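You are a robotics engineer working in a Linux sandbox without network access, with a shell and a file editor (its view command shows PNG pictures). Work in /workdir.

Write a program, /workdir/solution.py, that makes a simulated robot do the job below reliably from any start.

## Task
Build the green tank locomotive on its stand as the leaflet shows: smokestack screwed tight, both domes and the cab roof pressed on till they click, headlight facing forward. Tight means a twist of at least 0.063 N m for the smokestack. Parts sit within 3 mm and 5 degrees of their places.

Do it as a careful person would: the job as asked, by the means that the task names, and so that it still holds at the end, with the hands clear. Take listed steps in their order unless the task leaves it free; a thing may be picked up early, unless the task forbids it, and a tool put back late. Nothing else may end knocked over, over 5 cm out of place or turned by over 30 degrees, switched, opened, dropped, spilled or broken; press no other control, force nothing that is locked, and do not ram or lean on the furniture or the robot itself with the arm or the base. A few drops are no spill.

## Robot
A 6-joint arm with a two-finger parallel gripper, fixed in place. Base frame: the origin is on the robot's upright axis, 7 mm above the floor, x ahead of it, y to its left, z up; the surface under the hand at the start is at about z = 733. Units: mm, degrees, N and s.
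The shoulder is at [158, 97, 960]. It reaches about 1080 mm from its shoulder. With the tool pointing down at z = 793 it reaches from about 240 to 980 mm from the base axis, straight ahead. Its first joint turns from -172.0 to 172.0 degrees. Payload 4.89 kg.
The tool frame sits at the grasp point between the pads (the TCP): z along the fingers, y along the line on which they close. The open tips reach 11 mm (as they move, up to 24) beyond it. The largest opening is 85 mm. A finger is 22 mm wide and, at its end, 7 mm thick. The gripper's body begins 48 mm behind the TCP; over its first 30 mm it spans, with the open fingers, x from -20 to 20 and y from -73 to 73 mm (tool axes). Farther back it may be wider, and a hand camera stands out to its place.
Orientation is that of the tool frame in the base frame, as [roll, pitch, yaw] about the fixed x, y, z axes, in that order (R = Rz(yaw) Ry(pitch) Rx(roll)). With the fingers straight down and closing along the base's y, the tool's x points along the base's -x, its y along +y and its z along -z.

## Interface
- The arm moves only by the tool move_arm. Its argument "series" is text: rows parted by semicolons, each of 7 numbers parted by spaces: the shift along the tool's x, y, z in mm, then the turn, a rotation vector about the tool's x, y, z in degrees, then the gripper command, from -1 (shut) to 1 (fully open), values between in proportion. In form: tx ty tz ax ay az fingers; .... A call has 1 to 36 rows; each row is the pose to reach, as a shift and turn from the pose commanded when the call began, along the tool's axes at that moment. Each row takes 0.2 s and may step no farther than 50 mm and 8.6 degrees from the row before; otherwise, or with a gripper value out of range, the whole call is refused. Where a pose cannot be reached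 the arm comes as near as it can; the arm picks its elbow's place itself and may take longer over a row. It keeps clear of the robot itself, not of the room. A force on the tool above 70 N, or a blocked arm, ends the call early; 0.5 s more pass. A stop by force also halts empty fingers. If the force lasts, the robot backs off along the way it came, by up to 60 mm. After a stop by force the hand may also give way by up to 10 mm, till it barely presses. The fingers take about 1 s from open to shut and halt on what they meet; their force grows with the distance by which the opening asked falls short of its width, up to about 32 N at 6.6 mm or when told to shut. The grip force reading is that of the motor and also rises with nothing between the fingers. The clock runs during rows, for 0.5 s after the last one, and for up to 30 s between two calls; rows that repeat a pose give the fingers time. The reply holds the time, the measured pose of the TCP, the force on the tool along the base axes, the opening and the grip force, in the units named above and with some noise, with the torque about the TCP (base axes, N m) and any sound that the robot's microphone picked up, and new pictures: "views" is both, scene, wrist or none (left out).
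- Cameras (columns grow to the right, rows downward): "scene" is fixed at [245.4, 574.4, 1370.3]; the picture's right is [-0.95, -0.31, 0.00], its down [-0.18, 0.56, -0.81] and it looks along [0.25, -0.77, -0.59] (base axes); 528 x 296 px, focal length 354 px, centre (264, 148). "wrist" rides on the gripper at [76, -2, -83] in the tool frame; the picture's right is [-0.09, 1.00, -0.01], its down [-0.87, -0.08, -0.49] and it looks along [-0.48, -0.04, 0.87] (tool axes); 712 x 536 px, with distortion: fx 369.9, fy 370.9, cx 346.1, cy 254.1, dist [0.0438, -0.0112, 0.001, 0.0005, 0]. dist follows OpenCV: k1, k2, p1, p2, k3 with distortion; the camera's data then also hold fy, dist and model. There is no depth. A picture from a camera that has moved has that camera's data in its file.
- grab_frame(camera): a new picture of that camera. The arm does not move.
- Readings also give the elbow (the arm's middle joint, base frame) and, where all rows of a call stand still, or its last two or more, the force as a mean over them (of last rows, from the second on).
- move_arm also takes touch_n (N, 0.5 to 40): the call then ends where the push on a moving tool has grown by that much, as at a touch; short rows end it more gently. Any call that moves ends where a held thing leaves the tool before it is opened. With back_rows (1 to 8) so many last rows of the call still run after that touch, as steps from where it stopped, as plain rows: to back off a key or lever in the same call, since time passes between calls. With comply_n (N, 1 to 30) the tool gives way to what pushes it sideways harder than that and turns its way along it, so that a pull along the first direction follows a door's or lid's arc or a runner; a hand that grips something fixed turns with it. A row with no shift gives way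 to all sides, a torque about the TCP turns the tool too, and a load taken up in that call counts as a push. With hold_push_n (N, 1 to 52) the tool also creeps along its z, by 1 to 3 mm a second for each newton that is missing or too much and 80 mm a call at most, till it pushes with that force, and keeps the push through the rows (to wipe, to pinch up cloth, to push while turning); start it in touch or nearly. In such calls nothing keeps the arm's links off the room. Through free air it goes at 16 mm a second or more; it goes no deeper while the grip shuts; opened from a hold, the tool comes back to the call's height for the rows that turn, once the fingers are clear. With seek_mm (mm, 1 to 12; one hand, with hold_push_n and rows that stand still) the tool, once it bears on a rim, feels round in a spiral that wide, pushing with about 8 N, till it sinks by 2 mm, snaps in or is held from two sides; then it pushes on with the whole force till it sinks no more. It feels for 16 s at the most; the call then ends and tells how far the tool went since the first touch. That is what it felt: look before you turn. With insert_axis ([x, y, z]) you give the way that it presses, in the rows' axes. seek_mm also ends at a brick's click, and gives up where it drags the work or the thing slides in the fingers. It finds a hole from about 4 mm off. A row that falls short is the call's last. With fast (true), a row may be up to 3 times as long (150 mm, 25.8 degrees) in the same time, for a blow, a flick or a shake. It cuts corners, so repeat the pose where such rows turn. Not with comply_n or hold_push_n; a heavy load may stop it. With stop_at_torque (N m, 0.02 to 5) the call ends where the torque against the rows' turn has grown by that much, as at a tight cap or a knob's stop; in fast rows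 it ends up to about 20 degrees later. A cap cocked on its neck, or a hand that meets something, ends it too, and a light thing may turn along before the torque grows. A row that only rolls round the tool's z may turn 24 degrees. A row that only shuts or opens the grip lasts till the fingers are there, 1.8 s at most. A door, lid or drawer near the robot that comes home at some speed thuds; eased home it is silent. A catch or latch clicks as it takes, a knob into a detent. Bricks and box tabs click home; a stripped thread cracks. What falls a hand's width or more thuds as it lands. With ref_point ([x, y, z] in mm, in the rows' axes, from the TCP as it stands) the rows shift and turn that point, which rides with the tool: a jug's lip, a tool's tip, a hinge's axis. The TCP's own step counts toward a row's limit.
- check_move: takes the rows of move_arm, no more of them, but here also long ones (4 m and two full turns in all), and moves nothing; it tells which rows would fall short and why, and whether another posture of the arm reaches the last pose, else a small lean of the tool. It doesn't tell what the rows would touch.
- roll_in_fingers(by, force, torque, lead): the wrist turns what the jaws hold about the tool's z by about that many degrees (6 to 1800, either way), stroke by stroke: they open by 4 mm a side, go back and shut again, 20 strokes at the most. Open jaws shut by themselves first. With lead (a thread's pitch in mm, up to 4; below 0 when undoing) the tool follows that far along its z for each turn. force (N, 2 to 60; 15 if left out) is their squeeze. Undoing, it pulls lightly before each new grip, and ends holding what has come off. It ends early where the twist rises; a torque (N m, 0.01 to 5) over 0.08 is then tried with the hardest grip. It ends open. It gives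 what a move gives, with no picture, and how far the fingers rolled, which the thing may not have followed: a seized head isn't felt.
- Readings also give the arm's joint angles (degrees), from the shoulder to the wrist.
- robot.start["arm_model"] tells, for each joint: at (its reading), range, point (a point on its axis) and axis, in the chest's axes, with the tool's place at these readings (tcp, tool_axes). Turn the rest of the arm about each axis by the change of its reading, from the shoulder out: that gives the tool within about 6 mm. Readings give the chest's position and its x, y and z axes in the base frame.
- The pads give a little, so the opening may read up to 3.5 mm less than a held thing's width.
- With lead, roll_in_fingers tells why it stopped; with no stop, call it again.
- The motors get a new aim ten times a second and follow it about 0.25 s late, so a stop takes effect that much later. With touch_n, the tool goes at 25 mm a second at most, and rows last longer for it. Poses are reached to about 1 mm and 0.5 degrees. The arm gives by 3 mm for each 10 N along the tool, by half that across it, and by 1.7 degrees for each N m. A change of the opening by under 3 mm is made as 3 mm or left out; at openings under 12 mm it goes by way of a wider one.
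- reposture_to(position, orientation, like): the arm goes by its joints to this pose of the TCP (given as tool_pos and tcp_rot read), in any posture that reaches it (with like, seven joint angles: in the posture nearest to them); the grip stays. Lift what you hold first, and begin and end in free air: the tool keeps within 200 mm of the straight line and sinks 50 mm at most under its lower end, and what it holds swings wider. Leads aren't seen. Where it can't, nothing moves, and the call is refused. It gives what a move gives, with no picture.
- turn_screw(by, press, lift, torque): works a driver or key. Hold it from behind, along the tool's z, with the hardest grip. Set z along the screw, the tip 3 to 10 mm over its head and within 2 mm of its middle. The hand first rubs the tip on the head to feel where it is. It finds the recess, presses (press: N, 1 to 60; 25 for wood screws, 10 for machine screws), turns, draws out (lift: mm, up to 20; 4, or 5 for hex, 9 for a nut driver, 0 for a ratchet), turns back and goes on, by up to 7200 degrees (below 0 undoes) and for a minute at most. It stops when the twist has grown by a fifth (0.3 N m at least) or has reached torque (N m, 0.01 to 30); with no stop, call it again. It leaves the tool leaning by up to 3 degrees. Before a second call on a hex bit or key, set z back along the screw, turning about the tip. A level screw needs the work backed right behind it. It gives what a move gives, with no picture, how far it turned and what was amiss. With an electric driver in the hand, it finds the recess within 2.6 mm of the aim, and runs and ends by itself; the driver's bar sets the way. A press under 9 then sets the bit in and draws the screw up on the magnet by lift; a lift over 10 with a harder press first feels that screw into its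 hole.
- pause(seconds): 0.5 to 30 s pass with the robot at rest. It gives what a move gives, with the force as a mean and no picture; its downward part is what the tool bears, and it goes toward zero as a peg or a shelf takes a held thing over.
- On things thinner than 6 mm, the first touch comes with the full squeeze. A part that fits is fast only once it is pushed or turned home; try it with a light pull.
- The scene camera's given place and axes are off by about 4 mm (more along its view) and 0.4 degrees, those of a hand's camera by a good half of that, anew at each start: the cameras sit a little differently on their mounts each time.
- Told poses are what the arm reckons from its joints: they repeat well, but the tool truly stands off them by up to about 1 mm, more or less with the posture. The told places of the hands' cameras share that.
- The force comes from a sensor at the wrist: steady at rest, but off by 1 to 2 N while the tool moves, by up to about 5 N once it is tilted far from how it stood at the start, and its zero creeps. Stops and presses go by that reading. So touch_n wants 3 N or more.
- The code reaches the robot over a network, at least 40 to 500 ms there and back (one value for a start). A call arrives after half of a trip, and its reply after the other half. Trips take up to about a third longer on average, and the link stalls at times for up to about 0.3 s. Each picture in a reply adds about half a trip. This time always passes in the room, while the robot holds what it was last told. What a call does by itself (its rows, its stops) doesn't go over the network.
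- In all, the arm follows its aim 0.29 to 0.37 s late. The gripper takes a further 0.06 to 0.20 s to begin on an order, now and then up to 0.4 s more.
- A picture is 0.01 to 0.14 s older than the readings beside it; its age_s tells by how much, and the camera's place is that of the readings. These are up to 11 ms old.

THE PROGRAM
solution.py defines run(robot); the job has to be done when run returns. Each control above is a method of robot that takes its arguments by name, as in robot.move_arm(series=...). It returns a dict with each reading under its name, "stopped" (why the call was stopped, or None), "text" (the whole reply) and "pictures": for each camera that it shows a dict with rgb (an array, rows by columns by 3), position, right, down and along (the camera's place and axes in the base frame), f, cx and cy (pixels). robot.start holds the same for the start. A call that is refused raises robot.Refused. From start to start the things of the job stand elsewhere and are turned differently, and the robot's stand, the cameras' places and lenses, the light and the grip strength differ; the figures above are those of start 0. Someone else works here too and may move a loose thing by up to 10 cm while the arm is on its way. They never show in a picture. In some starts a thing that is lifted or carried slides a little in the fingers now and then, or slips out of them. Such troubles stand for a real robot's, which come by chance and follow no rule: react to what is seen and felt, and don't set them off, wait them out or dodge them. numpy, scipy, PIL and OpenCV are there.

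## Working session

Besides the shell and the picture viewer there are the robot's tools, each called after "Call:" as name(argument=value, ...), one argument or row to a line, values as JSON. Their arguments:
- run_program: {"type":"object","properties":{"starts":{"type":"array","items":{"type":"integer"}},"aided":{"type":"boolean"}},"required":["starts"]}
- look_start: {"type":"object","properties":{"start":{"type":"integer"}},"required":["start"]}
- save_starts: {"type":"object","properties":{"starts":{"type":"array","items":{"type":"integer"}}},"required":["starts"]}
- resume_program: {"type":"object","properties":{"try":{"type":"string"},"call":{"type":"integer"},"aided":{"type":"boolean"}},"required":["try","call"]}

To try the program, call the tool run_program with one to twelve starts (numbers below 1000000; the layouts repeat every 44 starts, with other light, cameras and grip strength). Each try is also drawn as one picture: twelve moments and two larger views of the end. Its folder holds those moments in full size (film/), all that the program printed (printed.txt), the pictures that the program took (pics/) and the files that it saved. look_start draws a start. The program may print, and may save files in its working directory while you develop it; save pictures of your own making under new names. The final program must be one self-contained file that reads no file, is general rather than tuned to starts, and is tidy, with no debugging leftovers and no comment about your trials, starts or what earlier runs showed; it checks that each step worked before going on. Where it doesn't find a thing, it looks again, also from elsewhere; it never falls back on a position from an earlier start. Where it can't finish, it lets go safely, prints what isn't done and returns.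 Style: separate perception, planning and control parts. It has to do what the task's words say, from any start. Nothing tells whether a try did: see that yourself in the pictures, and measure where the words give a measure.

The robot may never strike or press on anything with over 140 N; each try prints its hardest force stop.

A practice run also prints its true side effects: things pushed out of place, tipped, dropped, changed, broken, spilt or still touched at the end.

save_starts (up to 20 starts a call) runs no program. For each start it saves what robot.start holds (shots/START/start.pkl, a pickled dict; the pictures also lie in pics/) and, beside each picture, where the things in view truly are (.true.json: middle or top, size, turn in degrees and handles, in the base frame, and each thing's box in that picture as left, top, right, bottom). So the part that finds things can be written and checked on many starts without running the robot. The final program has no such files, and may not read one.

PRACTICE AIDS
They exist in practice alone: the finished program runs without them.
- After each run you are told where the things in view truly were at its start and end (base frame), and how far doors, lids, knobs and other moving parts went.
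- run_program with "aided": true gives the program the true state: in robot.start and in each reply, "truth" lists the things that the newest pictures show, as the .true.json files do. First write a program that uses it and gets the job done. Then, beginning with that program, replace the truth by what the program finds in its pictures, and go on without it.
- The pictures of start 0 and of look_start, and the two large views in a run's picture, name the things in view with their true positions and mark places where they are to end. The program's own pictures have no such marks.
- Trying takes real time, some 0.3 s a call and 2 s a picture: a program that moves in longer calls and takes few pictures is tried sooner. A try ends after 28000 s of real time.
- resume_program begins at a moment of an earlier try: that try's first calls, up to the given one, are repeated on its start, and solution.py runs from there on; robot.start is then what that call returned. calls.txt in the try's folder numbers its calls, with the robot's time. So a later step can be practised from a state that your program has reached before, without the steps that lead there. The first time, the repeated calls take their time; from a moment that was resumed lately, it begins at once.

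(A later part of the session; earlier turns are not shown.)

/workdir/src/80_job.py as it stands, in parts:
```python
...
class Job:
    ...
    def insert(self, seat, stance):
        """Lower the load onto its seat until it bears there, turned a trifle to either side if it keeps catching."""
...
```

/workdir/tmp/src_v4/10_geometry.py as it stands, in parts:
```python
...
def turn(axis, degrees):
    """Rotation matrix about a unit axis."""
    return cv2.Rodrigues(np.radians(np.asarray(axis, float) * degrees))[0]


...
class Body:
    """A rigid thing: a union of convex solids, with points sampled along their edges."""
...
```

Call:
run_program(
  starts=[66,67,68,69,70,71,72,73,74,75,76,77],
)

```text
start 66: the program ran to its end; ended at 1544 s after 538 calls; force stops 0; side effects: none; picture: runs/052_start66/film.png
truly, at the start (base frame, mm): red driving wheelset middle [750.0, -369.0, 764.0], turned -167.0 degrees; red driving wheelset middle [604.0, -297.0, 764.0], turned -72.0 degrees; red driving wheelset middle [703.0, -297.0, 764.0], turned 92.0 degrees; can motor middle [614.0, -564.0, 767.0], turned -155.0 degrees; cylinder block middle [767.0, -243.0, 760.0], turned -115.0 degrees; running board middle [460.0, -456.0, 761.0], turned 22.0 degrees; side tank middle [598.0, -248.0, 747.0], turned -144.0 degrees; side tank middle [644.0, -419.0, 763.0], turned 72.0 degrees; green boiler middle [351.0, -708.0, 772.0], turned -135.0 degrees; green cab middle [266.0, -772.0, 772.0], turned 27.0 degrees; coal bunker middle [587.0, -602.0, 763.0], turned -120.0 degrees; red headlight middle [340.0, -597.0, 757.0], turned -75.0 degrees; cab roof middle [196.0, -559.0, 758.0], turned 125.0 degrees; smokestack middle [424.0, -395.0,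 758.0], turned -104.0 degrees; green sand dome middle [553.0, -627.0, 758.0], turned 146.0 degrees; brass steam dome middle [300.0, -489.0, 760.0], turned -66.0 degrees
truly, at the end (base frame, mm): red driving wheelset middle [539.0, -533.0, 781.0], turned -151.0 degrees; red driving wheelset middle [509.0, -550.0, 781.0], turned -151.0 degrees; red driving wheelset middle [569.0, -518.0, 781.0], turned 29.0 degrees; cylinder block middle [595.0, -503.0, 785.0], turned -151.0 degrees; running board middle [536.0, -536.0, 795.0], turned -151.0 degrees; side tank middle [524.0, -517.0, 812.0], turned -152.0 degrees; side tank middle [545.0, -556.0, 812.0], turned 29.0 degrees; green boiler middle [557.0, -523.0, 821.0], turned -152.0 degrees; green cab middle [489.0, -562.0, 821.0], turned 29.0 degrees; coal bunker middle [465.0, -576.0, 812.0], turned 29.0 degrees; red headlight middle [605.0, -498.0, 842.0], turned -150.0 degrees; cab roof middle [489.0, -562.0, 845.0], turned -151.0 degrees; smokestack middle [589.0, -506.0, 846.0], turned -175.0 degrees; green sand dome middle [559.0, -522.0, 843.0], turned 150.0 degrees; brass steam dome middle [529.0, -538.0, 844.0], turned 112.0 degrees; locomotive frame stand middle [536.0, -536.0, 778.0], turned -151.0 degrees
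The locomotive is built.

start 67: the program ran to its end; ended at 1369 s after 461 calls; force stops 0; side effects: none; picture: runs/052_start67/film.png
truly, at the start (base frame, mm): red driving wheelset middle [689.0, -363.0, 769.0], turned 159.0 degrees; red driving wheelset middle [725.0, -115.0, 769.0], turned -35.0 degrees; red driving wheelset middle [452.0, -228.0, 769.0], turned 158.0 degrees; can motor middle [753.0, -204.0, 772.0], turned -1.0 degrees; cylinder block middle [602.0, -143.0, 765.0], turned -120.0 degrees; running board middle [465.0, -301.0, 766.0], turned 42.0 degrees; side tank middle [493.0, -158.0, 768.0], turned -48.0 degrees; side tank middle [590.0, -94.0, 768.0], turned -26.0 degrees; green boiler middle [331.0, -327.0, 778.0], turned -115.0 degrees; green cab middle [433.0, -550.0, 778.0], turned 170.0 degrees; coal bunker middle [284.0, -668.0, 768.0], turned -165.0 degrees; cab roof middle [536.0, -503.0, 763.0], turned 118.0 degrees; brass steam dome middle [334.0, -628.0, 765.0], turned 18.0 degrees; tank locomotive kit board middle [501.0, -350.0, 754.0], turned -136.0 degrees; locomotive frame stand middle [535.0, -385.0, 784.0], turned -136.0 degrees
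truly, at the end (base frame, mm): red driving wheelset middle [564.0, -359.0, 786.0], turned -136.0 degrees; red driving wheelset middle [539.0, -383.0, 786.0], turned -137.0 degrees; red driving wheelset middle [513.0, -407.0, 786.0], turned -136.0 degrees; cylinder block middle [586.0, -337.0, 791.0], turned -136.0 degrees; running board middle [536.0, -386.0, 801.0], turned -137.0 degrees; side tank middle [519.0, -370.0, 819.0], turned 42.0 degrees; side tank middle [550.0, -404.0, 819.0], turned 43.0 degrees; green boiler middle [554.0, -368.0, 829.0], turned -136.0 degrees; green cab middle [495.0, -424.0, 829.0], turned -136.0 degrees; coal bunker middle [473.0, -444.0, 819.0], turned 43.0 degrees; red headlight middle [595.0, -330.0, 850.0], turned -136.0 degrees; cab roof middle [495.0, -424.0, 854.0], turned 43.0 degrees; smokestack middle [581.0, -342.0, 855.0], turned -71.0 degrees; green sand dome middle [556.0, -367.0, 851.0], turned -149.0 degrees; brass steam dome middle [530.0, -391.0, 853.0], turned 31.0 degrees; locomotive frame stand middle [536.0, -386.0, 784.0], turned -136.0 degrees
The locomotive is built.

start 68: the program ran to its end; ended at 1489 s after 481 calls; force stops 0; side effects: none; picture: runs/052_start68/film.png
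truly, at the start (base frame, mm): red driving wheelset middle [624.0, -121.0, 762.0], turned 96.0 degrees; red driving wheelset middle [757.0, -130.0, 762.0], turned -129.0 degrees; red driving wheelset middle [636.0, -237.0, 762.0], turned -42.0 degrees; can motor middle [692.0, -175.0, 765.0], turned -14.0 degrees; cylinder block middle [809.0, -191.0, 758.0], turned -42.0 degrees; running board middle [478.0, -361.0, 758.0], turned 60.0 degrees; side tank middle [462.0, -284.0, 761.0], turned -122.0 degrees; side tank middle [577.0, -165.0, 761.0], turned -157.0 degrees; green boiler middle [366.0, -644.0, 770.0], turned -9.0 degrees; green cab middle [427.0, -729.0, 770.0], turned 43.0 degrees; coal bunker middle [540.0, -563.0, 760.0], turned 135.0 degrees; red headlight middle [579.0, -580.0, 746.0], turned -167.0 degrees; cab roof middle [388.0, -360.0, 755.0], turned 9.0 degrees; brass steam dome middle [400.0, -481.0, 757.0], turned 135.0 degrees; tank locomotive kit board middle [532.0, -400.0, 746.0], turned -132.0 degrees; locomotive frame stand middle [567.0, -432.0, 776.0], turned -132.0 degrees
truly, at the end (base frame, mm): red driving wheelset middle [548.0, -455.0, 778.0], turned 48.0 degrees; red driving wheelset middle [593.0, -405.0, 778.0], turned -132.0 degrees; red driving wheelset middle [571.0, -430.0, 778.0], turned -132.0 degrees; cylinder block middle [614.0, -383.0, 783.0], turned -133.0 degrees; running board middle [568.0, -433.0, 793.0], turned -132.0 degrees; side tank middle [583.0, -449.0, 810.0], turned -131.0 degrees; side tank middle [550.0, -419.0, 810.0], turned -134.0 degrees; green boiler middle [584.0, -415.0, 819.0], turned -133.0 degrees; green cab middle [532.0, -472.0, 819.0], turned 47.0 degrees; coal bunker middle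 [512.0, -494.0, 810.0], turned -132.0 degrees; red headlight middle [621.0, -375.0, 840.0], turned -133.0 degrees; cab roof middle [532.0, -472.0, 843.0], turned 47.0 degrees; smokestack middle [609.0, -388.0, 844.0], turned 102.0 degrees; green sand dome middle [586.0, -413.0, 841.0], turned 11.0 degrees; brass steam dome middle [562.0, -438.0, 842.0], turned 130.0 degrees; locomotive frame stand middle [568.0, -432.0, 776.0], turned -132.0 degrees
The locomotive is built.

start 69: the program ran to its end; ended at 1269 s after 447 calls; force stops 0; side effects: none; picture: runs/052_start69/film.png
truly, at the start (base frame, mm): red driving wheelset middle [488.0, -116.0, 754.0], turned -173.0 degrees; red driving wheelset middle [404.0, -69.0, 750.0], turned -137.0 degrees; red driving wheelset middle [519.0, -395.0, 754.0], turned -117.0 degrees; can motor middle [604.0, -107.0, 757.0], turned 136.0 degrees; cylinder block middle [160.0, -432.0, 750.0], turned -46.0 degrees; running board middle [393.0, -251.0, 751.0], turned 56.0 degrees; side tank middle [473.0, -51.0, 754.0], turned 12.0 degrees; side tank middle [569.0, 9.0, 754.0], turned 99.0 degrees; green boiler middle [316.0, -587.0, 763.0], turned 90.0 degrees; green cab middle [383.0, -539.0, 763.0], turned 89.0 degrees; coal bunker middle [324.0, -242.0, 753.0], turned -46.0 degrees; red headlight middle [255.0, -299.0, 747.0], turned 11.0 degrees; cab roof middle [147.0, -604.0, 745.0], turned 134.0 degrees; smokestack middle [277.0, -491.0, 748.0], turned -60.0 degrees; green sand dome middle [289.0, -393.0, 748.0], turned -28.0 degrees; brass steam dome middle [194.0, -385.0, 750.0], turned -159.0 degrees
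truly, at the end (base frame, mm): red driving wheelset middle [470.0, -336.0, 771.0], turned -128.0 degrees; red driving wheelset middle [491.0, -308.0, 771.0], turned -129.0 degrees; red driving wheelset middle [447.0, -364.0, 771.0], turned -128.0 degrees; cylinder block middle [510.0, -284.0, 777.0], turned -129.0 degrees; running board middle [466.0, -339.0, 786.0], turned -128.0 degrees; side tank middle [483.0, -354.0, 804.0], turned 53.0 degrees; side tank middle [447.0, -326.0, 804.0], turned 50.0 degrees; green boiler middle [482.0, -319.0, 814.0], turned -129.0 degrees; green cab middle [432.0, -383.0, 814.0], turned 52.0 degrees; coal bunker middle [413.0, -406.0, 804.0], turned 52.0 degrees; red headlight middle [518.0, -275.0, 835.0], turned -129.0 degrees; cab roof middle [432.0, -383.0, 839.0], turned -128.0 degrees; smokestack middle [506.0, -290.0, 840.0], turned -92.0 degrees; green sand dome middle [484.0, -317.0, 836.0], turned -25.0 degrees; brass steam dome middle [461.0, -344.0, 838.0], turned -156.0 degrees; locomotive frame stand middle [467.0, -339.0, 769.0], turned -128.0 degrees
The locomotive is built.

start 70: the program ran to its end; ended at 1572 s after 497 calls; force stops 0; side effects: none; picture: runs/052_start70/film.png
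truly, at the start (base frame, mm): red driving wheelset middle [695.0, -43.0, 762.0], turned -48.0 degrees; red driving wheelset middle [381.0, -209.0, 758.0], turned -81.0 degrees; red driving wheelset middle [640.0, -337.0, 762.0], turned -112.0 degrees; can motor middle [420.0, -202.0, 765.0], turned 59.0 degrees; cylinder block middle [792.0, -168.0, 750.0], turned 164.0 degrees; running board middle [441.0, -280.0, 759.0], turned -140.0 degrees; side tank middle [535.0, -61.0, 761.0], turned -74.0 degrees; side tank middle [608.0, 3.0, 761.0], turned -83.0 degrees; green boiler middle [219.0, -592.0, 762.0], turned -32.0 degrees; green cab middle [350.0, -696.0, 762.0], turned 146.0 degrees; coal bunker middle [286.0, -455.0, 761.0], turned -18.0 degrees; red headlight middle [580.0, -408.0, 755.0], turned 135.0 degrees; cab roof middle [429.0, -456.0, 756.0], turned -164.0 degrees; smokestack middle [392.0, -637.0, 756.0], turned -128.0 degrees; green sand dome middle [323.0, -355.0, 756.0], turned -95.0 degrees; brass steam dome middle [232.0, -512.0, 758.0], turned 120.0 degrees
truly, at the end (base frame, mm): red driving wheelset middle [524.0, -360.0, 778.0], turned -124.0 degrees; red driving wheelset middle [561.0, -303.0, 778.0], turned -124.0 degrees; red driving wheelset middle [543.0, -332.0, 778.0], turned -124.0 degrees; cylinder block middle [578.0, -280.0, 783.0], turned 57.0 degrees; running board middle [540.0, -335.0, 792.0], turned -124.0 degrees; side tank middle [521.0, -325.0, 809.0], turned -124.0 degrees; side tank middle [558.0, -348.0, 809.0], turned -125.0 degrees; green boiler middle [553.0, -315.0, 818.0], turned -124.0 degrees; green cab middle [511.0, -379.0, 818.0], turned -124.0 degrees; coal bunker middle [495.0, -402.0, 809.0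], turned 56.0 degrees; red headlight middle [583.0, -270.0, 839.0], turned -125.0 degrees; cab roof middle [511.0, -379.0, 842.0], turned -124.0 degrees; smokestack middle [573.0, -285.0, 843.0], turned -56.0 degrees; green sand dome middle [554.0, -313.0, 839.0], turned -80.0 degrees; brass steam dome middle [536.0, -340.0, 841.0], turned 118.0 degrees; locomotive frame stand middle [540.0, -335.0, 776.0], turned -124.0 degrees
The locomotive is built.

start 71: the program ran to its end; ended at 1280 s after 456 calls; force stops 0; side effects: none; picture: runs/052_start71/film.png
truly, at the start (base frame, mm): red driving wheelset middle [565.0, -145.0, 771.0], turned -139.0 degrees; red driving wheelset middle [610.0, -189.0, 771.0], turned 70.0 degrees; red driving wheelset middle [363.0, -193.0, 771.0], turned -168.0 degrees; can motor middle [419.0, -170.0, 775.0], turned -138.0 degrees; cylinder block middle [240.0, -526.0, 767.0], turned 28.0 degrees; running board middle [383.0, -290.0, 768.0], turned 57.0 degrees; side tank middle [251.0, -266.0, 768.0], turned -72.0 degrees; side tank middle [662.0, -85.0, 771.0], turned 70.0 degrees; green boiler middle [143.0, -582.0, 780.0], turned 133.0 degrees; green cab middle [269.0, -433.0, 780.0], turned -57.0 degrees; coal bunker middle [722.0, -114.0, 770.0], turned 87.0 degrees; red headlight middle [314.0, -467.0, 764.0], turned 6.0 degrees; cab roof middle [98.0, -469.0, 765.0], turned 86.0 degrees; smokestack middle [218.0, -378.0, 765.0], turned -101.0 degrees; green sand dome middle [343.0, -238.0, 765.0], turned -53.0 degrees; brass steam dome middle [407.0, -500.0, 767.0], turned 84.0 degrees
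truly, at the end (base frame, mm): red driving wheelset middle [480.0, -323.0, 788.0], turned -131.0 degrees; red driving wheelset middle [457.0, -350.0, 788.0], turned 50.0 degrees; red driving wheelset middle [435.0, -377.0, 788.0], turned -130.0 degrees; cylinder block middle [500.0, -300.0, 794.0], turned 50.0 degrees; running board middle [455.0, -353.0, 803.0], turned -130.0 degrees; side tank middle [471.0, -370.0, 821.0], turned -129.0 degrees; side tank middle [436.0, -340.0, 821.0], turned 48.0 degrees; green boiler middle [471.0, -334.0, 830.0], turned -132.0 degrees; green cab middle [419.0, -396.0, 830.0], turned 49.0 degrees; coal bunker middle [400.0, -418.0, 821.0], turned -131.0 degrees; red headlight middle [508.0, -293.0, 852.0], turned -130.0 degrees; cab roof middle [419.0, -396.0, 855.0], turned 49.0 degrees; smokestack middle [495.0, -306.0, 856.0], turned -176.0 degrees; green sand dome middle [472.0, -333.0, 852.0], turned -52.0 degrees; brass steam dome middle [449.0, -359.0, 854.0], turned 100.0 degrees; locomotive frame stand middle [455.0, -353.0, 786.0], turned -130.0 degrees
The locomotive is built.

start 72: the program ran to its end; ended at 1218 s after 468 calls; force stops 0; side effects: none; picture: runs/052_start72/film.png
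truly, at the start (base frame, mm): red driving wheelset middle [643.0, -145.0, 759.0], turned 100.0 degrees; red driving wheelset middle [793.0, -173.0, 759.0], turned 135.0 degrees; red driving wheelset middle [839.0, -103.0, 759.0], turned 114.0 degrees; can motor middle [523.0, -119.0, 762.0], turned 82.0 degrees; cylinder block middle [667.0, -317.0, 755.0], turned 145.0 degrees; running board middle [474.0, -253.0, 756.0], turned 62.0 degrees; side tank middle [768.0, -10.0, 758.0], turned 98.0 degrees; side tank middle [675.0, -29.0, 758.0], turned -128.0 degrees; green boiler middle [471.0, -528.0, 768.0], turned 173.0 degrees; green cab middle [337.0, -613.0, 768.0], turned -101.0 degrees; coal bunker middle [392.0, -446.0, 758.0], turned 139.0 degrees; red headlight middle [299.0, -449.0, 752.0], turned 81.0 degrees; cab roof middle [250.0, -525.0, 752.0], turned -22.0 degrees; smokestack middle [579.0, -435.0, 752.0], turned 127.0 degrees; green sand dome middle [337.0, -393.0, 752.0], turned 141.0 degrees; brass steam dome middle [508.0, -86.0, 754.0], turned -135.0 degrees
truly, at the end (base frame, mm): red driving wheelset middle [580.0, -318.0, 776.0], turned 55.0 degrees; red driving wheelset middle [600.0, -289.0, 776.0], turned 55.0 degrees; red driving wheelset middle [559.0, -348.0, 776.0], turned 55.0 degrees; cylinder block middle [618.0, -264.0, 781.0], turned 56.0 degrees; running board middle [577.0, -322.0, 791.0], turned -125.0 degrees; side tank middle [557.0, -310.0, 809.0], turned 53.0 degrees; side tank middle [595.0, -337.0, 809.0], turned -124.0 degrees; green boiler middle [591.0, -301.0, 819.0], turned -126.0 degrees; green cab middle [544.0, -368.0, 819.0], turned -125.0 degrees; coal bunker middle [527.0, -392.0, 809.0], turned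 -125.0 degrees; red headlight middle [625.0, -255.0, 841.0], turned -126.0 degrees; cab roof middle [544.0, -368.0, 844.0], turned 55.0 degrees; smokestack middle [613.0, -270.0, 845.0], turned -111.0 degrees; green sand dome middle [593.0, -299.0, 841.0], turned 170.0 degrees; brass steam dome middle [572.0, -328.0, 843.0], turned -154.0 degrees; locomotive frame stand middle [577.0, -322.0, 774.0], turned -125.0 degrees
The locomotive is built.

start 73: the program ran to its end; ended at 1201 s after 452 calls; force stops 0; side effects: none; picture: runs/052_start73/film.png
truly, at the start (base frame, mm): red driving wheelset middle [621.0, 4.0, 766.0], turned -25.0 degrees; red driving wheelset middle [681.0, -393.0, 766.0], turned 13.0 degrees; red driving wheelset middle [497.0, -157.0, 762.0], turned -90.0 degrees; can motor middle [626.0, -202.0, 769.0], turned -36.0 degrees; cylinder block middle [783.0, -85.0, 762.0], turned -168.0 degrees; running board middle [507.0, -332.0, 763.0], turned -123.0 degrees; side tank middle [706.0, -89.0, 765.0], turned 83.0 degrees; side tank middle [479.0, -241.0, 765.0], turned -120.0 degrees; green boiler middle [524.0, -702.0, 771.0], turned 96.0 degrees; coal bunker middle [341.0, -396.0, 757.0], turned 158.0 degrees; cab roof middle [307.0, -531.0, 760.0], turned 155.0 degrees; smokestack middle [570.0, -601.0, 760.0], turned -165.0 degrees; green sand dome middle [433.0, -581.0, 760.0], turned 84.0 degrees; brass steam dome middle [321.0, -487.0, 762.0], turned -72.0 degrees; tank locomotive kit board middle [563.0, -344.0, 751.0], turned -121.0 degrees; locomotive frame stand middle [603.0, -368.0, 780.0], turned -121.0 degrees
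truly, at the end (base frame, mm): red driving wheelset middle [588.0, -394.0, 782.0], turned -121.0 degrees; red driving wheelset middle [605.0, -365.0, 782.0], turned 59.0 degrees; red driving wheelset middle [623.0, -336.0, 782.0], turned -121.0 degrees; cylinder block middle [637.0, -311.0, 787.0], turned -121.0 degrees; running board middle [603.0, -368.0, 797.0], turned -121.0 degrees; side tank middle [621.0, -381.0, 814.0], turned 60.0 degrees; side tank middle [583.0, -358.0, 814.0], turned -121.0 degrees; green boiler middle [615.0, -348.0, 823.0], turned -122.0 degrees; green cab middle [576.0, -414.0, 823.0], turned 59.0 degrees; coal bunker middle [561.0, -438.0, 813.0], turned -121.0 degrees; red headlight middle [643.0, -302.0, 843.0], turned -121.0 degrees; cab roof middle [576.0, -414.0, 847.0], turned -121.0 degrees; smokestack middle [634.0, -317.0, 848.0], turned 102.0 degrees; green sand dome middle [616.0, -346.0, 844.0], turned 101.0 degrees; brass steam dome middle [599.0, -374.0, 846.0], turned -49.0 degrees; locomotive frame stand middle [603.0, -368.0, 780.0], turned -121.0 degrees
The locomotive is built.

start 74: the program ran to its end; ended at 1266 s after 441 calls; force stops 0; side effects: none; picture: runs/052_start74/film.png
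truly, at the start (base frame, mm): red driving wheelset middle [679.0, -136.0, 756.0], turned -153.0 degrees; red driving wheelset middle [474.0, -52.0, 756.0], turned 128.0 degrees; red driving wheelset middle [474.0, -206.0, 756.0], turned 75.0 degrees; can motor middle [590.0, -329.0, 759.0], turned -155.0 degrees; cylinder block middle [578.0, -35.0, 751.0], turned 171.0 degrees; running board middle [357.0, -302.0, 752.0], turned 41.0 degrees; side tank middle [539.0, 3.0, 755.0], turned -122.0 degrees; side tank middle [592.0, -137.0, 755.0], turned 81.0 degrees; green boiler middle [168.0, -634.0, 764.0], turned 174.0 degrees; green cab middle [541.0, -381.0, 764.0], turned -103.0 degrees; coal bunker middle [278.0, -235.0, 754.0], turned -149.0 degrees; cab roof middle [152.0, -373.0, 749.0], turned 173.0 degrees; smokestack middle [386.0, -174.0, 749.0], turned -145.0 degrees; green sand dome middle [96.0, -436.0, 749.0], turned 178.0 degrees; brass steam dome middle [99.0, -529.0, 751.0], turned 142.0 degrees; locomotive frame stand middle [435.0, -356.0, 771.0], turned -133.0 degrees
truly, at the end (base frame, mm): red driving wheelset middle [438.0, -354.0, 773.0], turned -133.0 degrees; red driving wheelset middle [413.0, -380.0, 773.0], turned 47.0 degrees; red driving wheelset middle [462.0, -327.0, 773.0], turned 47.0 degrees; cylinder block middle [483.0, -305.0, 778.0], turned 47.0 degrees; running board middle [435.0, -357.0, 788.0], turned -133.0 degrees; side tank middle [416.0, -343.0, 806.0], turned -134.0 degrees; side tank middle [451.0, -374.0, 806.0], turned 48.0 degrees; green boiler middle [452.0, -338.0, 816.0], turned -134.0 degrees; green cab middle [397.0, -398.0, 816.0], turned -133.0 degrees; coal bunker middle [376.0, -421.0, 806.0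], turned 47.0 degrees; red headlight middle [491.0, -296.0, 838.0], turned -134.0 degrees; cab roof middle [397.0, -398.0, 841.0], turned -133.0 degrees; smokestack middle [478.0, -310.0, 842.0], turned 127.0 degrees; green sand dome middle [454.0, -336.0, 838.0], turned -139.0 degrees; brass steam dome middle [429.0, -362.0, 840.0], turned 152.0 degrees; locomotive frame stand middle [435.0, -357.0, 771.0], turned -133.0 degrees
The locomotive is built.

start 75: the program ran to its end; ended at 1249 s after 454 calls; force stops 0; side effects: none; picture: runs/052_start75/film.png
truly, at the start (base frame, mm): red driving wheelset middle [645.0, -166.0, 768.0], turned 48.0 degrees; red driving wheelset middle [565.0, -228.0, 768.0], turned 37.0 degrees; red driving wheelset middle [690.0, -441.0, 768.0], turned 134.0 degrees; can motor middle [719.0, -114.0, 771.0], turned -93.0 degrees; cylinder block middle [623.0, -108.0, 764.0], turned -29.0 degrees; running board middle [483.0, -311.0, 765.0], turned 8.0 degrees; side tank middle [762.0, -365.0, 768.0], turned -125.0 degrees; side tank middle [819.0, -143.0, 768.0], turned -137.0 degrees; green boiler middle [393.0, -735.0, 777.0], turned -13.0 degrees; green cab middle [395.0, -447.0, 777.0], turned 87.0 degrees; coal bunker middle [505.0, -633.0, 767.0], turned 7.0 degrees; red headlight middle [213.0, -558.0, 761.0], turned 65.0 degrees; cab roof middle [323.0, -580.0, 762.0], turned 2.0 degrees; smokestack middle [267.0, -500.0, 762.0], turned -130.0 degrees; green sand dome middle [248.0, -630.0, 762.0], turned 69.0 degrees; brass steam dome middle [388.0, -637.0, 764.0], turned -133.0 degrees
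truly, at the end (base frame, mm): red driving wheelset middle [561.0, -454.0, 785.0], turned 49.0 degrees; red driving wheelset middle [584.0, -428.0, 785.0], turned 49.0 degrees; red driving wheelset middle [606.0, -402.0, 785.0], turned 49.0 degrees; cylinder block middle [626.0, -379.0, 790.0], turned -131.0 degrees; running board middle [581.0, -430.0, 800.0], turned -131.0 degrees; side tank middle [563.0, -417.0, 817.0], turned -132.0 degrees; side tank middle [596.0, -447.0, 817.0], turned -131.0 degrees; green boiler middle [596.0, -412.0, 827.0], turned -132.0 degrees; green cab middle [545.0, -472.0, 827.0], turned 48.0 degrees; coal bunker middle [526.0, -493.0, 817.0], turned -131.0 degrees; red headlight middle [633.0, -370.0, 848.0], turned -132.0 degrees; cab roof middle [545.0, -472.0, 851.0], turned 48.0 degrees; smokestack middle [621.0, -384.0, 852.0], turned 10.0 degrees; green sand dome middle [598.0, -410.0, 848.0], turned 87.0 degrees; brass steam dome middle [575.0, -436.0, 850.0], turned -124.0 degrees; locomotive frame stand middle [581.0, -431.0, 783.0], turned -131.0 degrees
The locomotive is built.

start 76: the program ran to its end; ended at 1288 s after 437 calls; force stops 0; side effects: none; picture: runs/052_start76/film.png
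truly, at the start (base frame, mm): red driving wheelset middle [366.0, -297.0, 760.0], turned -89.0 degrees; red driving wheelset middle [653.0, -261.0, 760.0], turned 56.0 degrees; red driving wheelset middle [551.0, -397.0, 760.0], turned -157.0 degrees; can motor middle [519.0, -199.0, 764.0], turned -125.0 degrees; cylinder block middle [95.0, -450.0, 756.0], turned -75.0 degrees; running board middle [348.0, -402.0, 757.0], turned 21.0 degrees; side tank middle [594.0, -243.0, 760.0], turned 142.0 degrees; side tank middle [545.0, -505.0, 760.0], turned 96.0 degrees; green boiler middle [193.0, -604.0, 769.0], turned -133.0 degrees; green cab middle [63.0, -592.0, 769.0], turned -129.0 degrees; coal bunker middle [716.0, -293.0, 759.0], turned -129.0 degrees; cab roof middle [135.0, -700.0, 754.0], turned -99.0 degrees; smokestack middle [207.0, -424.0, 754.0], turned -113.0 degrees; tank locomotive kit board middle [377.0, -443.0, 745.0], turned -147.0 degrees; locomotive frame stand middle [403.0, -484.0, 775.0], turned -147.0 degrees
truly, at the end (base frame, mm): red driving wheelset middle [377.0, -502.0, 778.0], turned -147.0 degrees; red driving wheelset middle [406.0, -483.0, 778.0], turned 33.0 degrees; red driving wheelset middle [437.0, -463.0, 778.0], turned -147.0 degrees; cylinder block middle [462.0, -447.0, 783.0], turned 33.0 degrees; running board middle [404.0, -485.0, 793.0], turned -147.0 degrees; side tank middle [390.0, -466.0, 811.0], turned -148.0 degrees; side tank middle [415.0, -505.0, 811.0], turned 34.0 degrees; green boiler middle [424.0, -471.0, 820.0], turned -147.0 degrees; green cab middle [356.0, -515.0, 820.0], turned -147.0 degrees; coal bunker middle [331.0, -531.0, 810.0], turned 33.0 degrees; red headlight middle [472.0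, -441.0, 842.0], turned -147.0 degrees; cab roof middle [356.0, -515.0, 845.0], turned -147.0 degrees; smokestack middle [456.0, -451.0, 846.0], turned -50.0 degrees; green sand dome middle [426.0, -470.0, 842.0], turned 101.0 degrees; brass steam dome middle [397.0, -489.0, 844.0], turned 66.0 degrees; locomotive frame stand middle [404.0, -485.0, 775.0], turned -147.0 degrees
The locomotive is built.

start 77: the program ran to its end; ended at 1321 s after 468 calls; force stops 0; side effects: none; picture: runs/052_start77/film.png
truly, at the start (base frame, mm): red driving wheelset middle [622.0, -32.0, 768.0], turned 152.0 degrees; red driving wheelset middle [717.0, -8.0, 768.0], turned -70.0 degrees; red driving wheelset middle [841.0, -121.0, 768.0], turned -110.0 degrees; can motor middle [714.0, -326.0, 771.0], turned 135.0 degrees; cylinder block middle [702.0, -113.0, 764.0], turned -89.0 degrees; running board middle [501.0, -284.0, 765.0], turned 64.0 degrees; side tank middle [541.0, -112.0, 767.0], turned 28.0 degrees; side tank middle [823.0, -54.0, 767.0], turned -22.0 degrees; green boiler middle [377.0, -609.0, 776.0], turned 90.0 degrees; green cab middle [413.0, -286.0, 776.0], turned -87.0 degrees; coal bunker middle [287.0, -485.0, 767.0], turned -136.0 degrees; red headlight middle [417.0, -619.0, 761.0], turned -143.0 degrees; cab roof middle [455.0, -446.0, 761.0], turned 36.0 degrees; smokestack middle [516.0, -144.0, 761.0], turned -38.0 degrees; green sand dome middle [610.0, -442.0, 761.0], turned 63.0 degrees; brass steam dome middle [272.0, -562.0, 763.0], turned -11.0 degrees
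truly, at the end (base frame, mm): red driving wheelset middle [578.0, -370.0, 785.0], turned 52.0 degrees; red driving wheelset middle [621.0, -315.0, 785.0], turned -128.0 degrees; red driving wheelset middle [599.0, -342.0, 785.0], turned -128.0 degrees; cylinder block middle [639.0, -290.0, 790.0], turned -127.0 degrees; running board middle [596.0, -346.0, 800.0], turned -128.0 degrees; side tank middle [614.0, -361.0, 818.0], turned 53.0 degrees; side tank middle [577.0, -333.0, 818.0], turned 52.0 degrees; green boiler middle [612.0, -326.0, 827.0], turned -129.0 degrees; green cab middle [562.0, -390.0, 827.0], turned -128.0 degrees; coal bunker middle [545.0, -413.0, 817.0], turned 53.0 degrees; red headlight middle [647.0, -282.0, 849.0], turned -128.0 degrees; cab roof middle [562.0, -390.0, 852.0], turned 52.0 degrees; smokestack middle [635.0, -296.0, 853.0], turned -4.0 degrees; green sand dome middle [613.0, -324.0, 849.0], turned 105.0 degrees; brass steam dome middle [591.0, -351.0, 851.0], turned -6.0 degrees; locomotive frame stand middle [597.0, -345.0, 783.0], turned -128.0 degrees
The locomotive is built.
```

```bash
cd /workdir && ls runs/052_start66 runs/052_start66/film && ls dev && for d in runs/052_*; do echo $d $(grep -c -i "snap\|click" $d/calls.txt) $(grep -c -i "thud" $d/calls.txt) $(grep -c -i "crack" $d/calls.txt); done; sed -n 1,5p runs/052_start66/calls.txt | cut -c1-300; tail -5 runs/052_start66/calls.txt | cut -c1-300
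```

```text
runs/052_start66:
calls.txt
film
film.png
pics
printed.txt
solution.py

runs/052_start66/film:
00_0s.png
01_35s.png
02_110s.png
03_166s.png
04_233s.png
05_372s.png
06_517s.png
07_794s.png
08_932s.png
09_1097s.png
10_1351s.png
11_1544s.png
build.py
bundle.py
collect.py
collect2.py
ed.py
env.py
exp_cock.py
exp_creep.py
exp_drop.py
exp_few.py
exp_replay.py
exp_roll.py
exp_swing.py
exp_twist.py
findboard.py
lib0.py
loc.py
mkstate.py
ortho.py
perc_old.py
pics.py
record.py
rep.py
shapes_p.py
slid.py
stuck.py
t1.py
t10.py
t11.py
t12.py
t13.py
t14.py
t15.py
t16.py
t17.py
t18.py
t2.py
t20.py
t3.py
t30.py
t31.py
t32.py
t33.py
t34.py
t35.py
t36.py
t37.py
t38.py
t39.py
t4.py
t5.py
t6.py
t7.py
t8.py
t9.py
view0.py
runs/052_start66 0 0 0
runs/052_start67 0 0 0
runs/052_start68 0 0 0
runs/052_start69 0 0 0
runs/052_start70 0 0 0
runs/052_start71 0 0 0
runs/052_start72 0 0 0
runs/052_start73 0 0 0
runs/052_start74 0 0 0
runs/052_start75 0 0 0
runs/052_start76 0 0 0
runs/052_start77 0 0 0
1 0.6 s check_move
2 3.8 s move_arm
3 4.1 s check_move
4 6.5 s move_arm
5 6.7 s check_move
534 1534.1 s check_move
535 1538.7 s move_arm
536 1540.9 s move_arm
537 1541.1 s check_move
538 1544.1 s move_arm
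```

View /workdir/runs/052_start66/film.png

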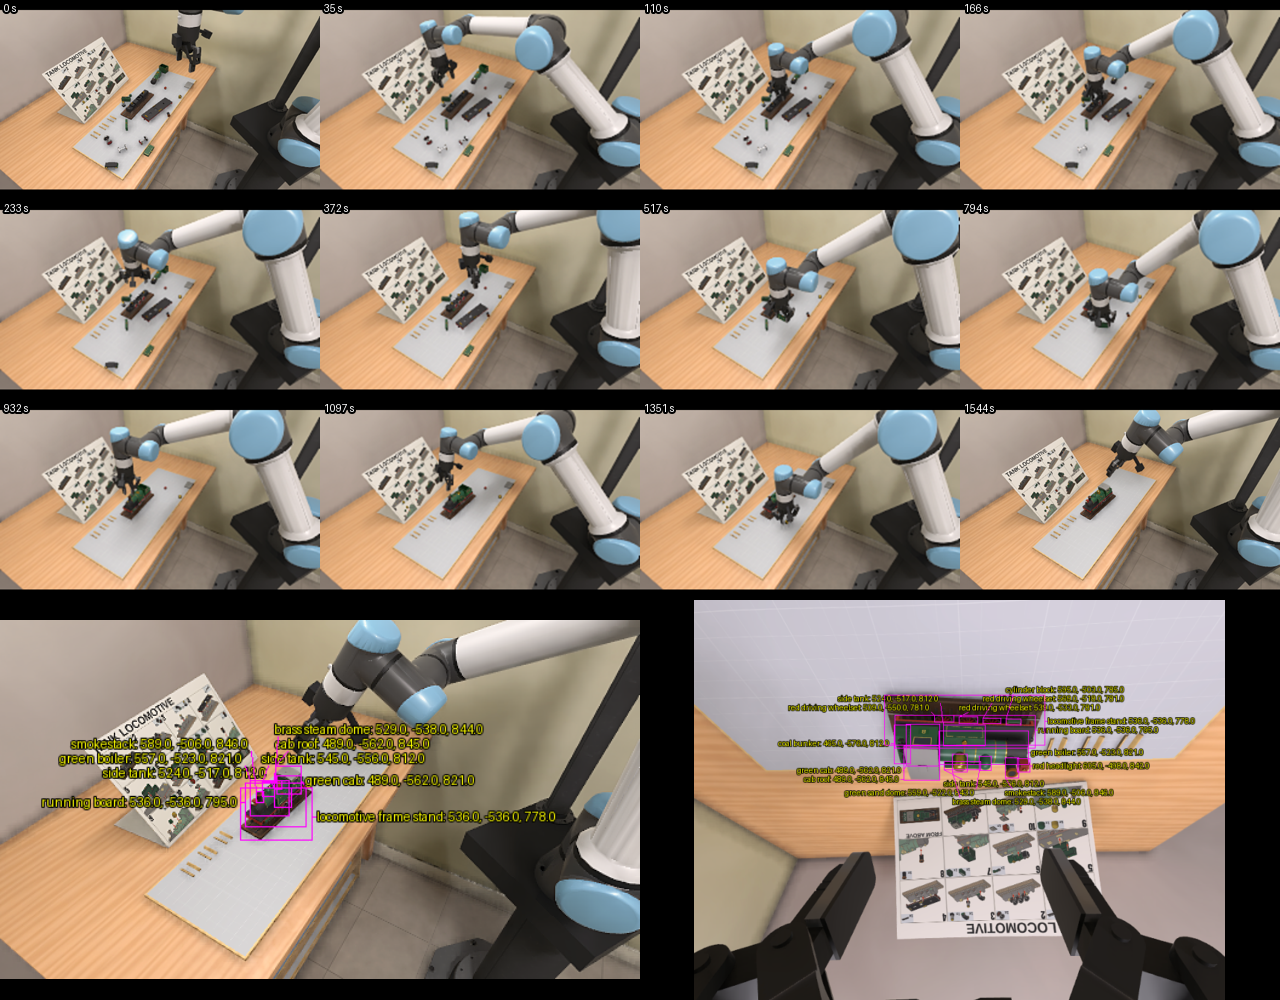

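```bash
cd /workdir && cat > dev/endcheck.py <<'EOF'
"""python dev/endcheck.py file: lines 'start: x y z yaw; ...' in the order of the end report (stand last)"""
import sys, numpy as np
sys.path.insert(0,'/workdir'); import solution as S
order=['wheelset']*3+['cylinder block','running board','side tank','side tank','boiler','cab','coal bunker','headlight','cab roof','smokestack','sand dome','steam dome']
def place(seat):
    p=np.array(seat.place,float)
    return p if seat.host is None else p+place(next(s for s in S.LEAFLET if s.kind is seat.host))
rows={}
for l in open(sys.argv[1]):
    n,r=l.split(':'); a=np.array([list(map(float,p.split())) for p in r.split(';')]); st=a[-1]
    R=S.turn(S.Z,st[3]+180); loc=(a[:-1,:3]-st[:3])@R
    loc[:3]=loc[np.argsort(loc[:3,0])]; loc[5:7]=loc[5+np.argsort(-loc[5:7,1])]
    sc=np.linalg.norm((loc[10]-loc[9])[:2])/170.05
    dy=a[:-1,3]-st[3]; rows[n]=(loc/sc,sc,dy)
M=np.median([v[0] for v in rows.values()],axis=0)
seats=[s for k in dict.fromkeys(order) for s in S.LEAFLET if s.kind.name==k]
for s,m in zip(seats,M): print(f'{s.name:16}',m.round(1),(place(s)+S.Body(s.kind.solids).centre-(0,0,29.5)).round(1))
for n,(loc,sc,dy) in rows.items():
    e=np.linalg.norm(loc-M,axis=1)*sc
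    ang=[0 if s.kind.spin==2 else abs((d+180/s.kind.turns)%(360/s.kind.turns)-180/s.kind.turns) for s,d in zip(seats,dy)]
    print(n,'scale %.3f'%sc,'worst %.1f mm (%s)'%(e.max(),order[e.argmax()]),'worst yaw %.0f (%s)'%(max(ang),order[int(np.argmax(ang))]),'dz roof/stack/sand/steam',((loc-M)[11:,2]*sc).round(1))
EOF
cat > tmp/e052.txt <<'EOF'
66:539 -533 781 -151;509 -550 781 -151;569 -518 781 29;595 -503 785 -151;536 -536 795 -151;524 -517 812 -152;545 -556 812 29;557 -523 821 -152;489 -562 821 29;465 -576 812 29;605 -498 842 -150;489 -562 845 -151;589 -506 846 0;559 -522 843 0;529 -538 844 0;536 -536 778 -151
67:564 -359 786 -136;539 -383 786 -137;513 -407 786 -136;586 -337 791 -136;536 -386 801 -137;519 -370 819 42;550 -404 819 43;554 -368 829 -136;495 -424 829 -136;473 -444 819 43;595 -330 850 -136;495 -424 854 43;581 -342 855 0;556 -367 851 0;530 -391 853 0;536 -386 784 -136
68:548 -455 778 48;593 -405 778 -132;571 -430 778 -132;614 -383 783 -133;568 -433 793 -132;583 -449 810 -131;550 -419 810 -134;584 -415 819 -133;532 -472 819 47;512 -494 810 -132;621 -375 840 -133;532 -472 843 47;609 -388 844 0;586 -413 841 0;562 -438 842 0;568 -432 776 -132
69:470 -336 771 -128;491 -308 771 -129;447 -364 771 -128;510 -284 777 -129;466 -339 786 -128;483 -354 804 53;447 -326 804 50;482 -319 814 -129;432 -383 814 52;413 -406 804 52;518 -275 835 -129;432 -383 839 -128;506 -290 840 0;484 -317 836 0;461 -344 838 0;467 -339 769 -128
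70:524 -360 778 -124;561 -303 778 -124;543 -332 778 -124;578 -280 783 57;540 -335 792 -124;521 -325 809 -124;558 -348 809 -125;553 -315 818 -124;511 -379 818 -124;495 -402 809 56;583 -270 839 -125;511 -379 842 -124;573 -285 843 0;554 -313 839 0;536 -340 841 0;540 -335 776 -124
71:480 -323 788 -131;457 -350 788 50;435 -377 788 -130;500 -300 794 50;455 -353 803 -130;471 -370 821 -129;436 -340 821 48;471 -334 830 -132;419 -396 830 49;400 -418 821 -131;508 -293 852 -130;419 -396 855 49;495 -306 856 0;472 -333 852 0;449 -359 854 0;455 -353 786 -130
72:580 -318 776 55;600 -289 776 55;559 -348 776 55;618 -264 781 56;577 -322 791 -125;557 -310 809 53;595 -337 809 -124;591 -301 819 -126;544 -368 819 -125;527 -392 809 -125;625 -255 841 -126;544 -368 844 55;613 -270 845 0;593 -299 841 0;572 -328 843 0;577 -322 774 -125
73:588 -394 782 -121;605 -365 782 59;623 -336 782 -121;637 -311 787 -121;603 -368 797 -121;621 -381 814 60;583 -358 814 -121;615 -348 823 -122;576 -414 823 59;561 -438 813 -121;643 -302 843 -121;576 -414 847 -121;634 -317 848 0;616 -346 844 0;599 -374 846 0;603 -368 780 -121
74:438 -354 773 -133;413 -380 773 47;462 -327 773 47;483 -305 778 47;435 -357 788 -133;416 -343 806 -134;451 -374 806 48;452 -338 816 -134;397 -398 816 -133;376 -421 806 47;491 -296 838 -134;397 -398 841 -133;478 -310 842 0;454 -336 838 0;429 -362 840 0;435 -357 771 -133
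75:561 -454 785 49;584 -428 785 49;606 -402 785 49;626 -379 790 -131;581 -430 800 -131;563 -417 817 -132;596 -447 817 -131;596 -412 827 -132;545 -472 827 48;526 -493 817 -131;633 -370 848 -132;545 -472 851 48;621 -384 852 0;598 -410 848 0;575 -436 850 0;581 -431 783 -131
76:377 -502 778 -147;406 -483 778 33;437 -463 778 -147;462 -447 783 33;404 -485 793 -147;390 -466 811 -148;415 -505 811 34;424 -471 820 -147;356 -515 820 -147;331 -531 810 33;472 -441 842 -147;356 -515 845 -147;456 -451 846 0;426 -470 842 0;397 -489 844 0;404 -485 775 -147
77:578 -370 785 52;621 -315 785 -128;599 -342 785 -128;639 -290 790 -127;596 -346 800 -128;614 -361 818 53;577 -333 818 52;612 -326 827 -129;562 -390 827 -128;545 -413 817 53;647 -282 849 -128;562 -390 852 52;635 -296 853 0;613 -324 849 0;591 -351 851 0;597 -345 783 -128
EOF
python dev/endcheck.py tmp/e052.txt; rm -rf __pycache__
python - <<'EOF'
import cv2,glob,numpy as np
T=[]
for d in sorted(glob.glob('/workdir/runs/052_*')):
    f=sorted(glob.glob(d+'/pics/*wrist*.png')+glob.glob(d+'/pics/*wrist*.jpg'))
    im=cv2.imread(f[-2]); im=cv2.resize(im[60:400,120:600],(420,298),interpolation=cv2.INTER_AREA); cv2.putText(im,d[-2:],(4,20),0,0.7,(255,0,255),2); T.append(im)
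cv2.imwrite('/workdir/tmp/a.jpg',np.vstack([np.hstack(T[i:i+4]) for i in range(0,12,4)]))
EOF
```

```text
rear wheelset    [-32.1  -0.1   2.1] [-32.    0.    1.8]
middle wheelset  [ 4.3 -0.2  2.1] [4.  0.  1.8]
front wheelset   [40.1  0.1  2.1] [40.   0.   1.8]
cylinder block   [71.2  0.2  7.4] [71.   0.   6.9]
running board    [ 0.   0.  17.5] [ 0.   0.  17.5]
left side tank   [-2.  23.7 35.7] [-2.  23.5 37.1]
right side tank  [ -2.  -23.4  35.7] [ -2.  -23.5  37.1]
boiler           [25.4  0.5 45.5] [25.5  0.  45.5]
cab              [-57.    0.   45.5] [-57.    0.   45.5]
coal bunker      [-87.2   0.2  35.5] [-87.    0.   34.7]
headlight        [82.9 -0.5 67.6] [83.   0.  68.4]
cab roof         [-57.    0.   70.9] [-57.    0.   71.4]
smokestack       [63.8  0.3 71.9] [64.  -0.  71.9]
sand dome        [28.   0.3 67.9] [28.  -0.  67.8]
steam dome       [-7.9  0.7 69.9] [-8.  -0.  69.8]
66 scale 0.942 worst 1.7 mm (wheelset) worst yaw 1 (side tank) dz roof/stack/sand/steam [0.2 0.2 1.  0.1]
67 scale 0.982 worst 1.8 mm (coal bunker) worst yaw 2 (side tank) dz roof/stack/sand/steam [0.4 0.4 0.3 0.4]
68 scale 0.949 worst 1.6 mm (cylinder block) worst yaw 2 (side tank) dz roof/stack/sand/steam [-0.3 -0.3  0.6 -0.3]
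69 scale 0.987 worst 1.3 mm (side tank) worst yaw 2 (side tank) dz roof/stack/sand/steam [-0. -0. -0.  0.]
70 scale 0.933 worst 1.3 mm (headlight) worst yaw 1 (cylinder block) dz roof/stack/sand/steam [-0.2 -0.1 -0.3 -0.2]
71 scale 0.971 worst 1.7 mm (headlight) worst yaw 2 (side tank) dz roof/stack/sand/steam [0.1 0.1 0.  0.1]
72 scale 0.991 worst 0.8 mm (cylinder block) worst yaw 2 (side tank) dz roof/stack/sand/steam [-0.2 -0.3 -0.3 -0.2]
73 scale 0.934 worst 1.0 mm (smokestack) worst yaw 1 (side tank) dz roof/stack/sand/steam [0.8 0.8 0.6 0.7]
74 scale 0.999 worst 1.3 mm (cab roof) worst yaw 1 (side tank) dz roof/stack/sand/steam [-0.8 -0.9 -0.8 -0.8]
75 scale 0.959 worst 1.4 mm (headlight) worst yaw 1 (side tank) dz roof/stack/sand/steam [ 0.   0.  -0.1 -0. ]
76 scale 0.984 worst 1.9 mm (wheelset) worst yaw 1 (side tank) dz roof/stack/sand/steam [0.2 0.2 0.2 0.3]
77 scale 0.976 worst 1.5 mm (cab) worst yaw 1 (cylinder block) dz roof/stack/sand/steam [-0.2 -0.2 -0.3 -0.2]
```

View /workdir/tmp/a.jpg

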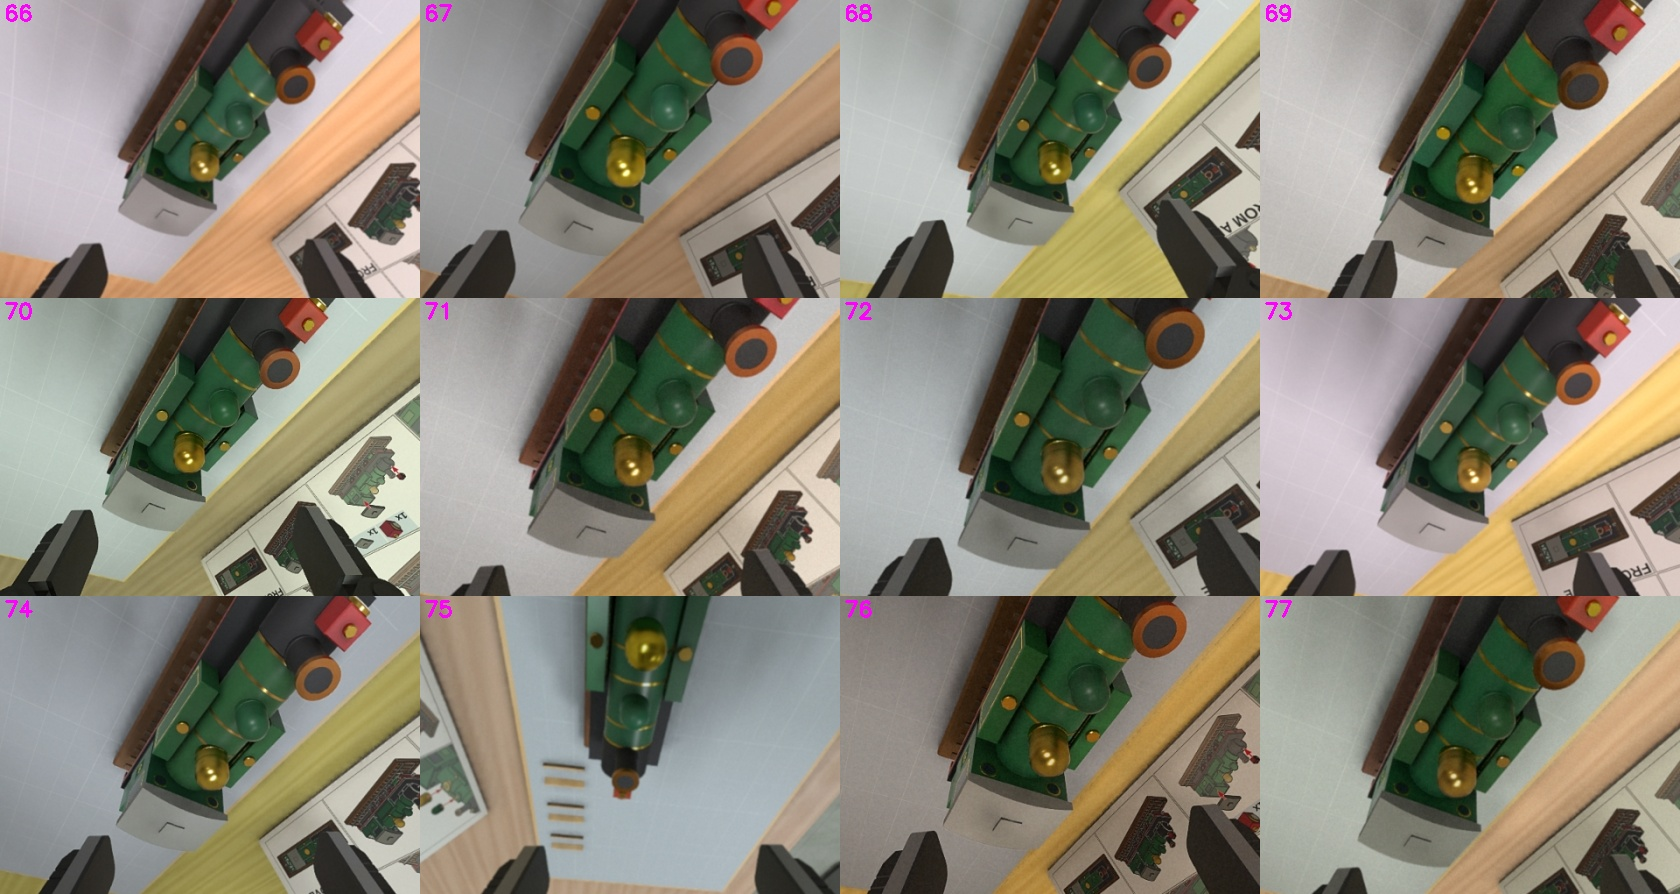

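```bash
cd /workdir; ls runs | tail -60 | tr '\n' ' '; df -h . | tail -1
```

```text
037_start40 037_start41 037_start42 037_start43 038_start36 039_start36 040_start36 041_start36 042_start35 042_start36 042_start37 042_start38 042_start39 042_start42 042_start43 043_start35 043_start36 043_start37 043_start42 044_start36 045_start36 046_start36 047_start36 048_start44 048_start45 048_start46 048_start47 048_start48 048_start49 048_start50 048_start51 048_start52 048_start53 048_start54 048_start86 049_start53 050_start53 051_start55 051_start56 051_start57 051_start58 051_start59 051_start61 051_start62 051_start63 051_start64 051_start65 051_start79 052_start66 052_start67 052_start68 052_start69 052_start70 052_start71 052_start72 052_start73 052_start74 052_start75 052_start76 052_start77 /dev/vda        252G   13G   69G  16% /
```

```bash
cd /workdir && grep -n -A22 "^smokestack 0" runs/048_start53/log.txt | cut -c1-260
```

```text
142:smokestack 0 call 270 713.7
143-  former 0.73 0.73 [ 0.13 21.29]
144- located 0.67 [137.52 175.12   8.3 ] [1.   0.01 0.02]
145- regrasp 15.24 5.86 2.84 31.24 31.24 [  0.5    0.    -0.87 -15.78   0.    29.04]
146-  grip 15.24 15.1 33.6 [ 0.8 -1.1  0.7] [-0.06 -0.33  0.02]
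147-  hand [-0.15 -0.03  0.17 -0.31 -1.32  0.6 ] [-0.26 -0.03  0.28 -0.39 -1.47  0.62] [0.79 0.79 0.79] 
148-  hand [ 0.08 -0.01  0.11 -0.02 -0.13  0.  ] [-0.02 -0.02  0.22 -0.03 -0.25 -0.02] [0.82 0.82 0.82] 
149-  set down 0.27
150-  former 0.75 0.75 [0.05 1.89]
151- located 0.75 [ 90.13 119.69  11.91] [-0. -0.  1.]
152- plan 15.24 0.07 0.18 31.24 31.24 [-0.   -0.   -1.   -0.    0.   31.44]
153-  grip 15.24 15.1 21.9 [-0.2 -0.3  0.3] [0.35 0.08 0.53]
154-  hand [ 0.02 -0.26 -0.05  0.55  0.24 -0.09] [ 0.04 -0.27 -0.09  0.63  0.24 -0.1 ] [0.83 0.84 0.84] 
155-  hand [ 0.08  0.16  0.09  0.03  0.02 -0.  ] [ 0.04  0.18  0.19  0.01  0.16 -0.02] [0.79 0.79 0.79] 
156-  host [ 0.04 -0.01  0.17  0.13 -0.01  0.  ] [  0.61 728.78]
157-  lowered [ 0.16 -0.25 -0.45] [-0.3  0.   0.2] 
158-  model [ 0.12 -0.02 -0.05] 0.65 12166.01
159-  seated left side tank 0.7 1.03 0.75 1213.06
160-  seated right side tank 0.33 1.3 0.69 1054.44
161-  seated coal bunker 0.71 1.25 0.92 176.21
162-  seated smokestack 0.42 1.36 0.74 767.01
163-  rolled None 480.0 [-0.24  0.11 -0.95] 
164-  twisted 15.1 21.7 [ 0.56 22.21] None [0.0, -0.08, 0.0] [-1.8 -2.3  5.5]
```

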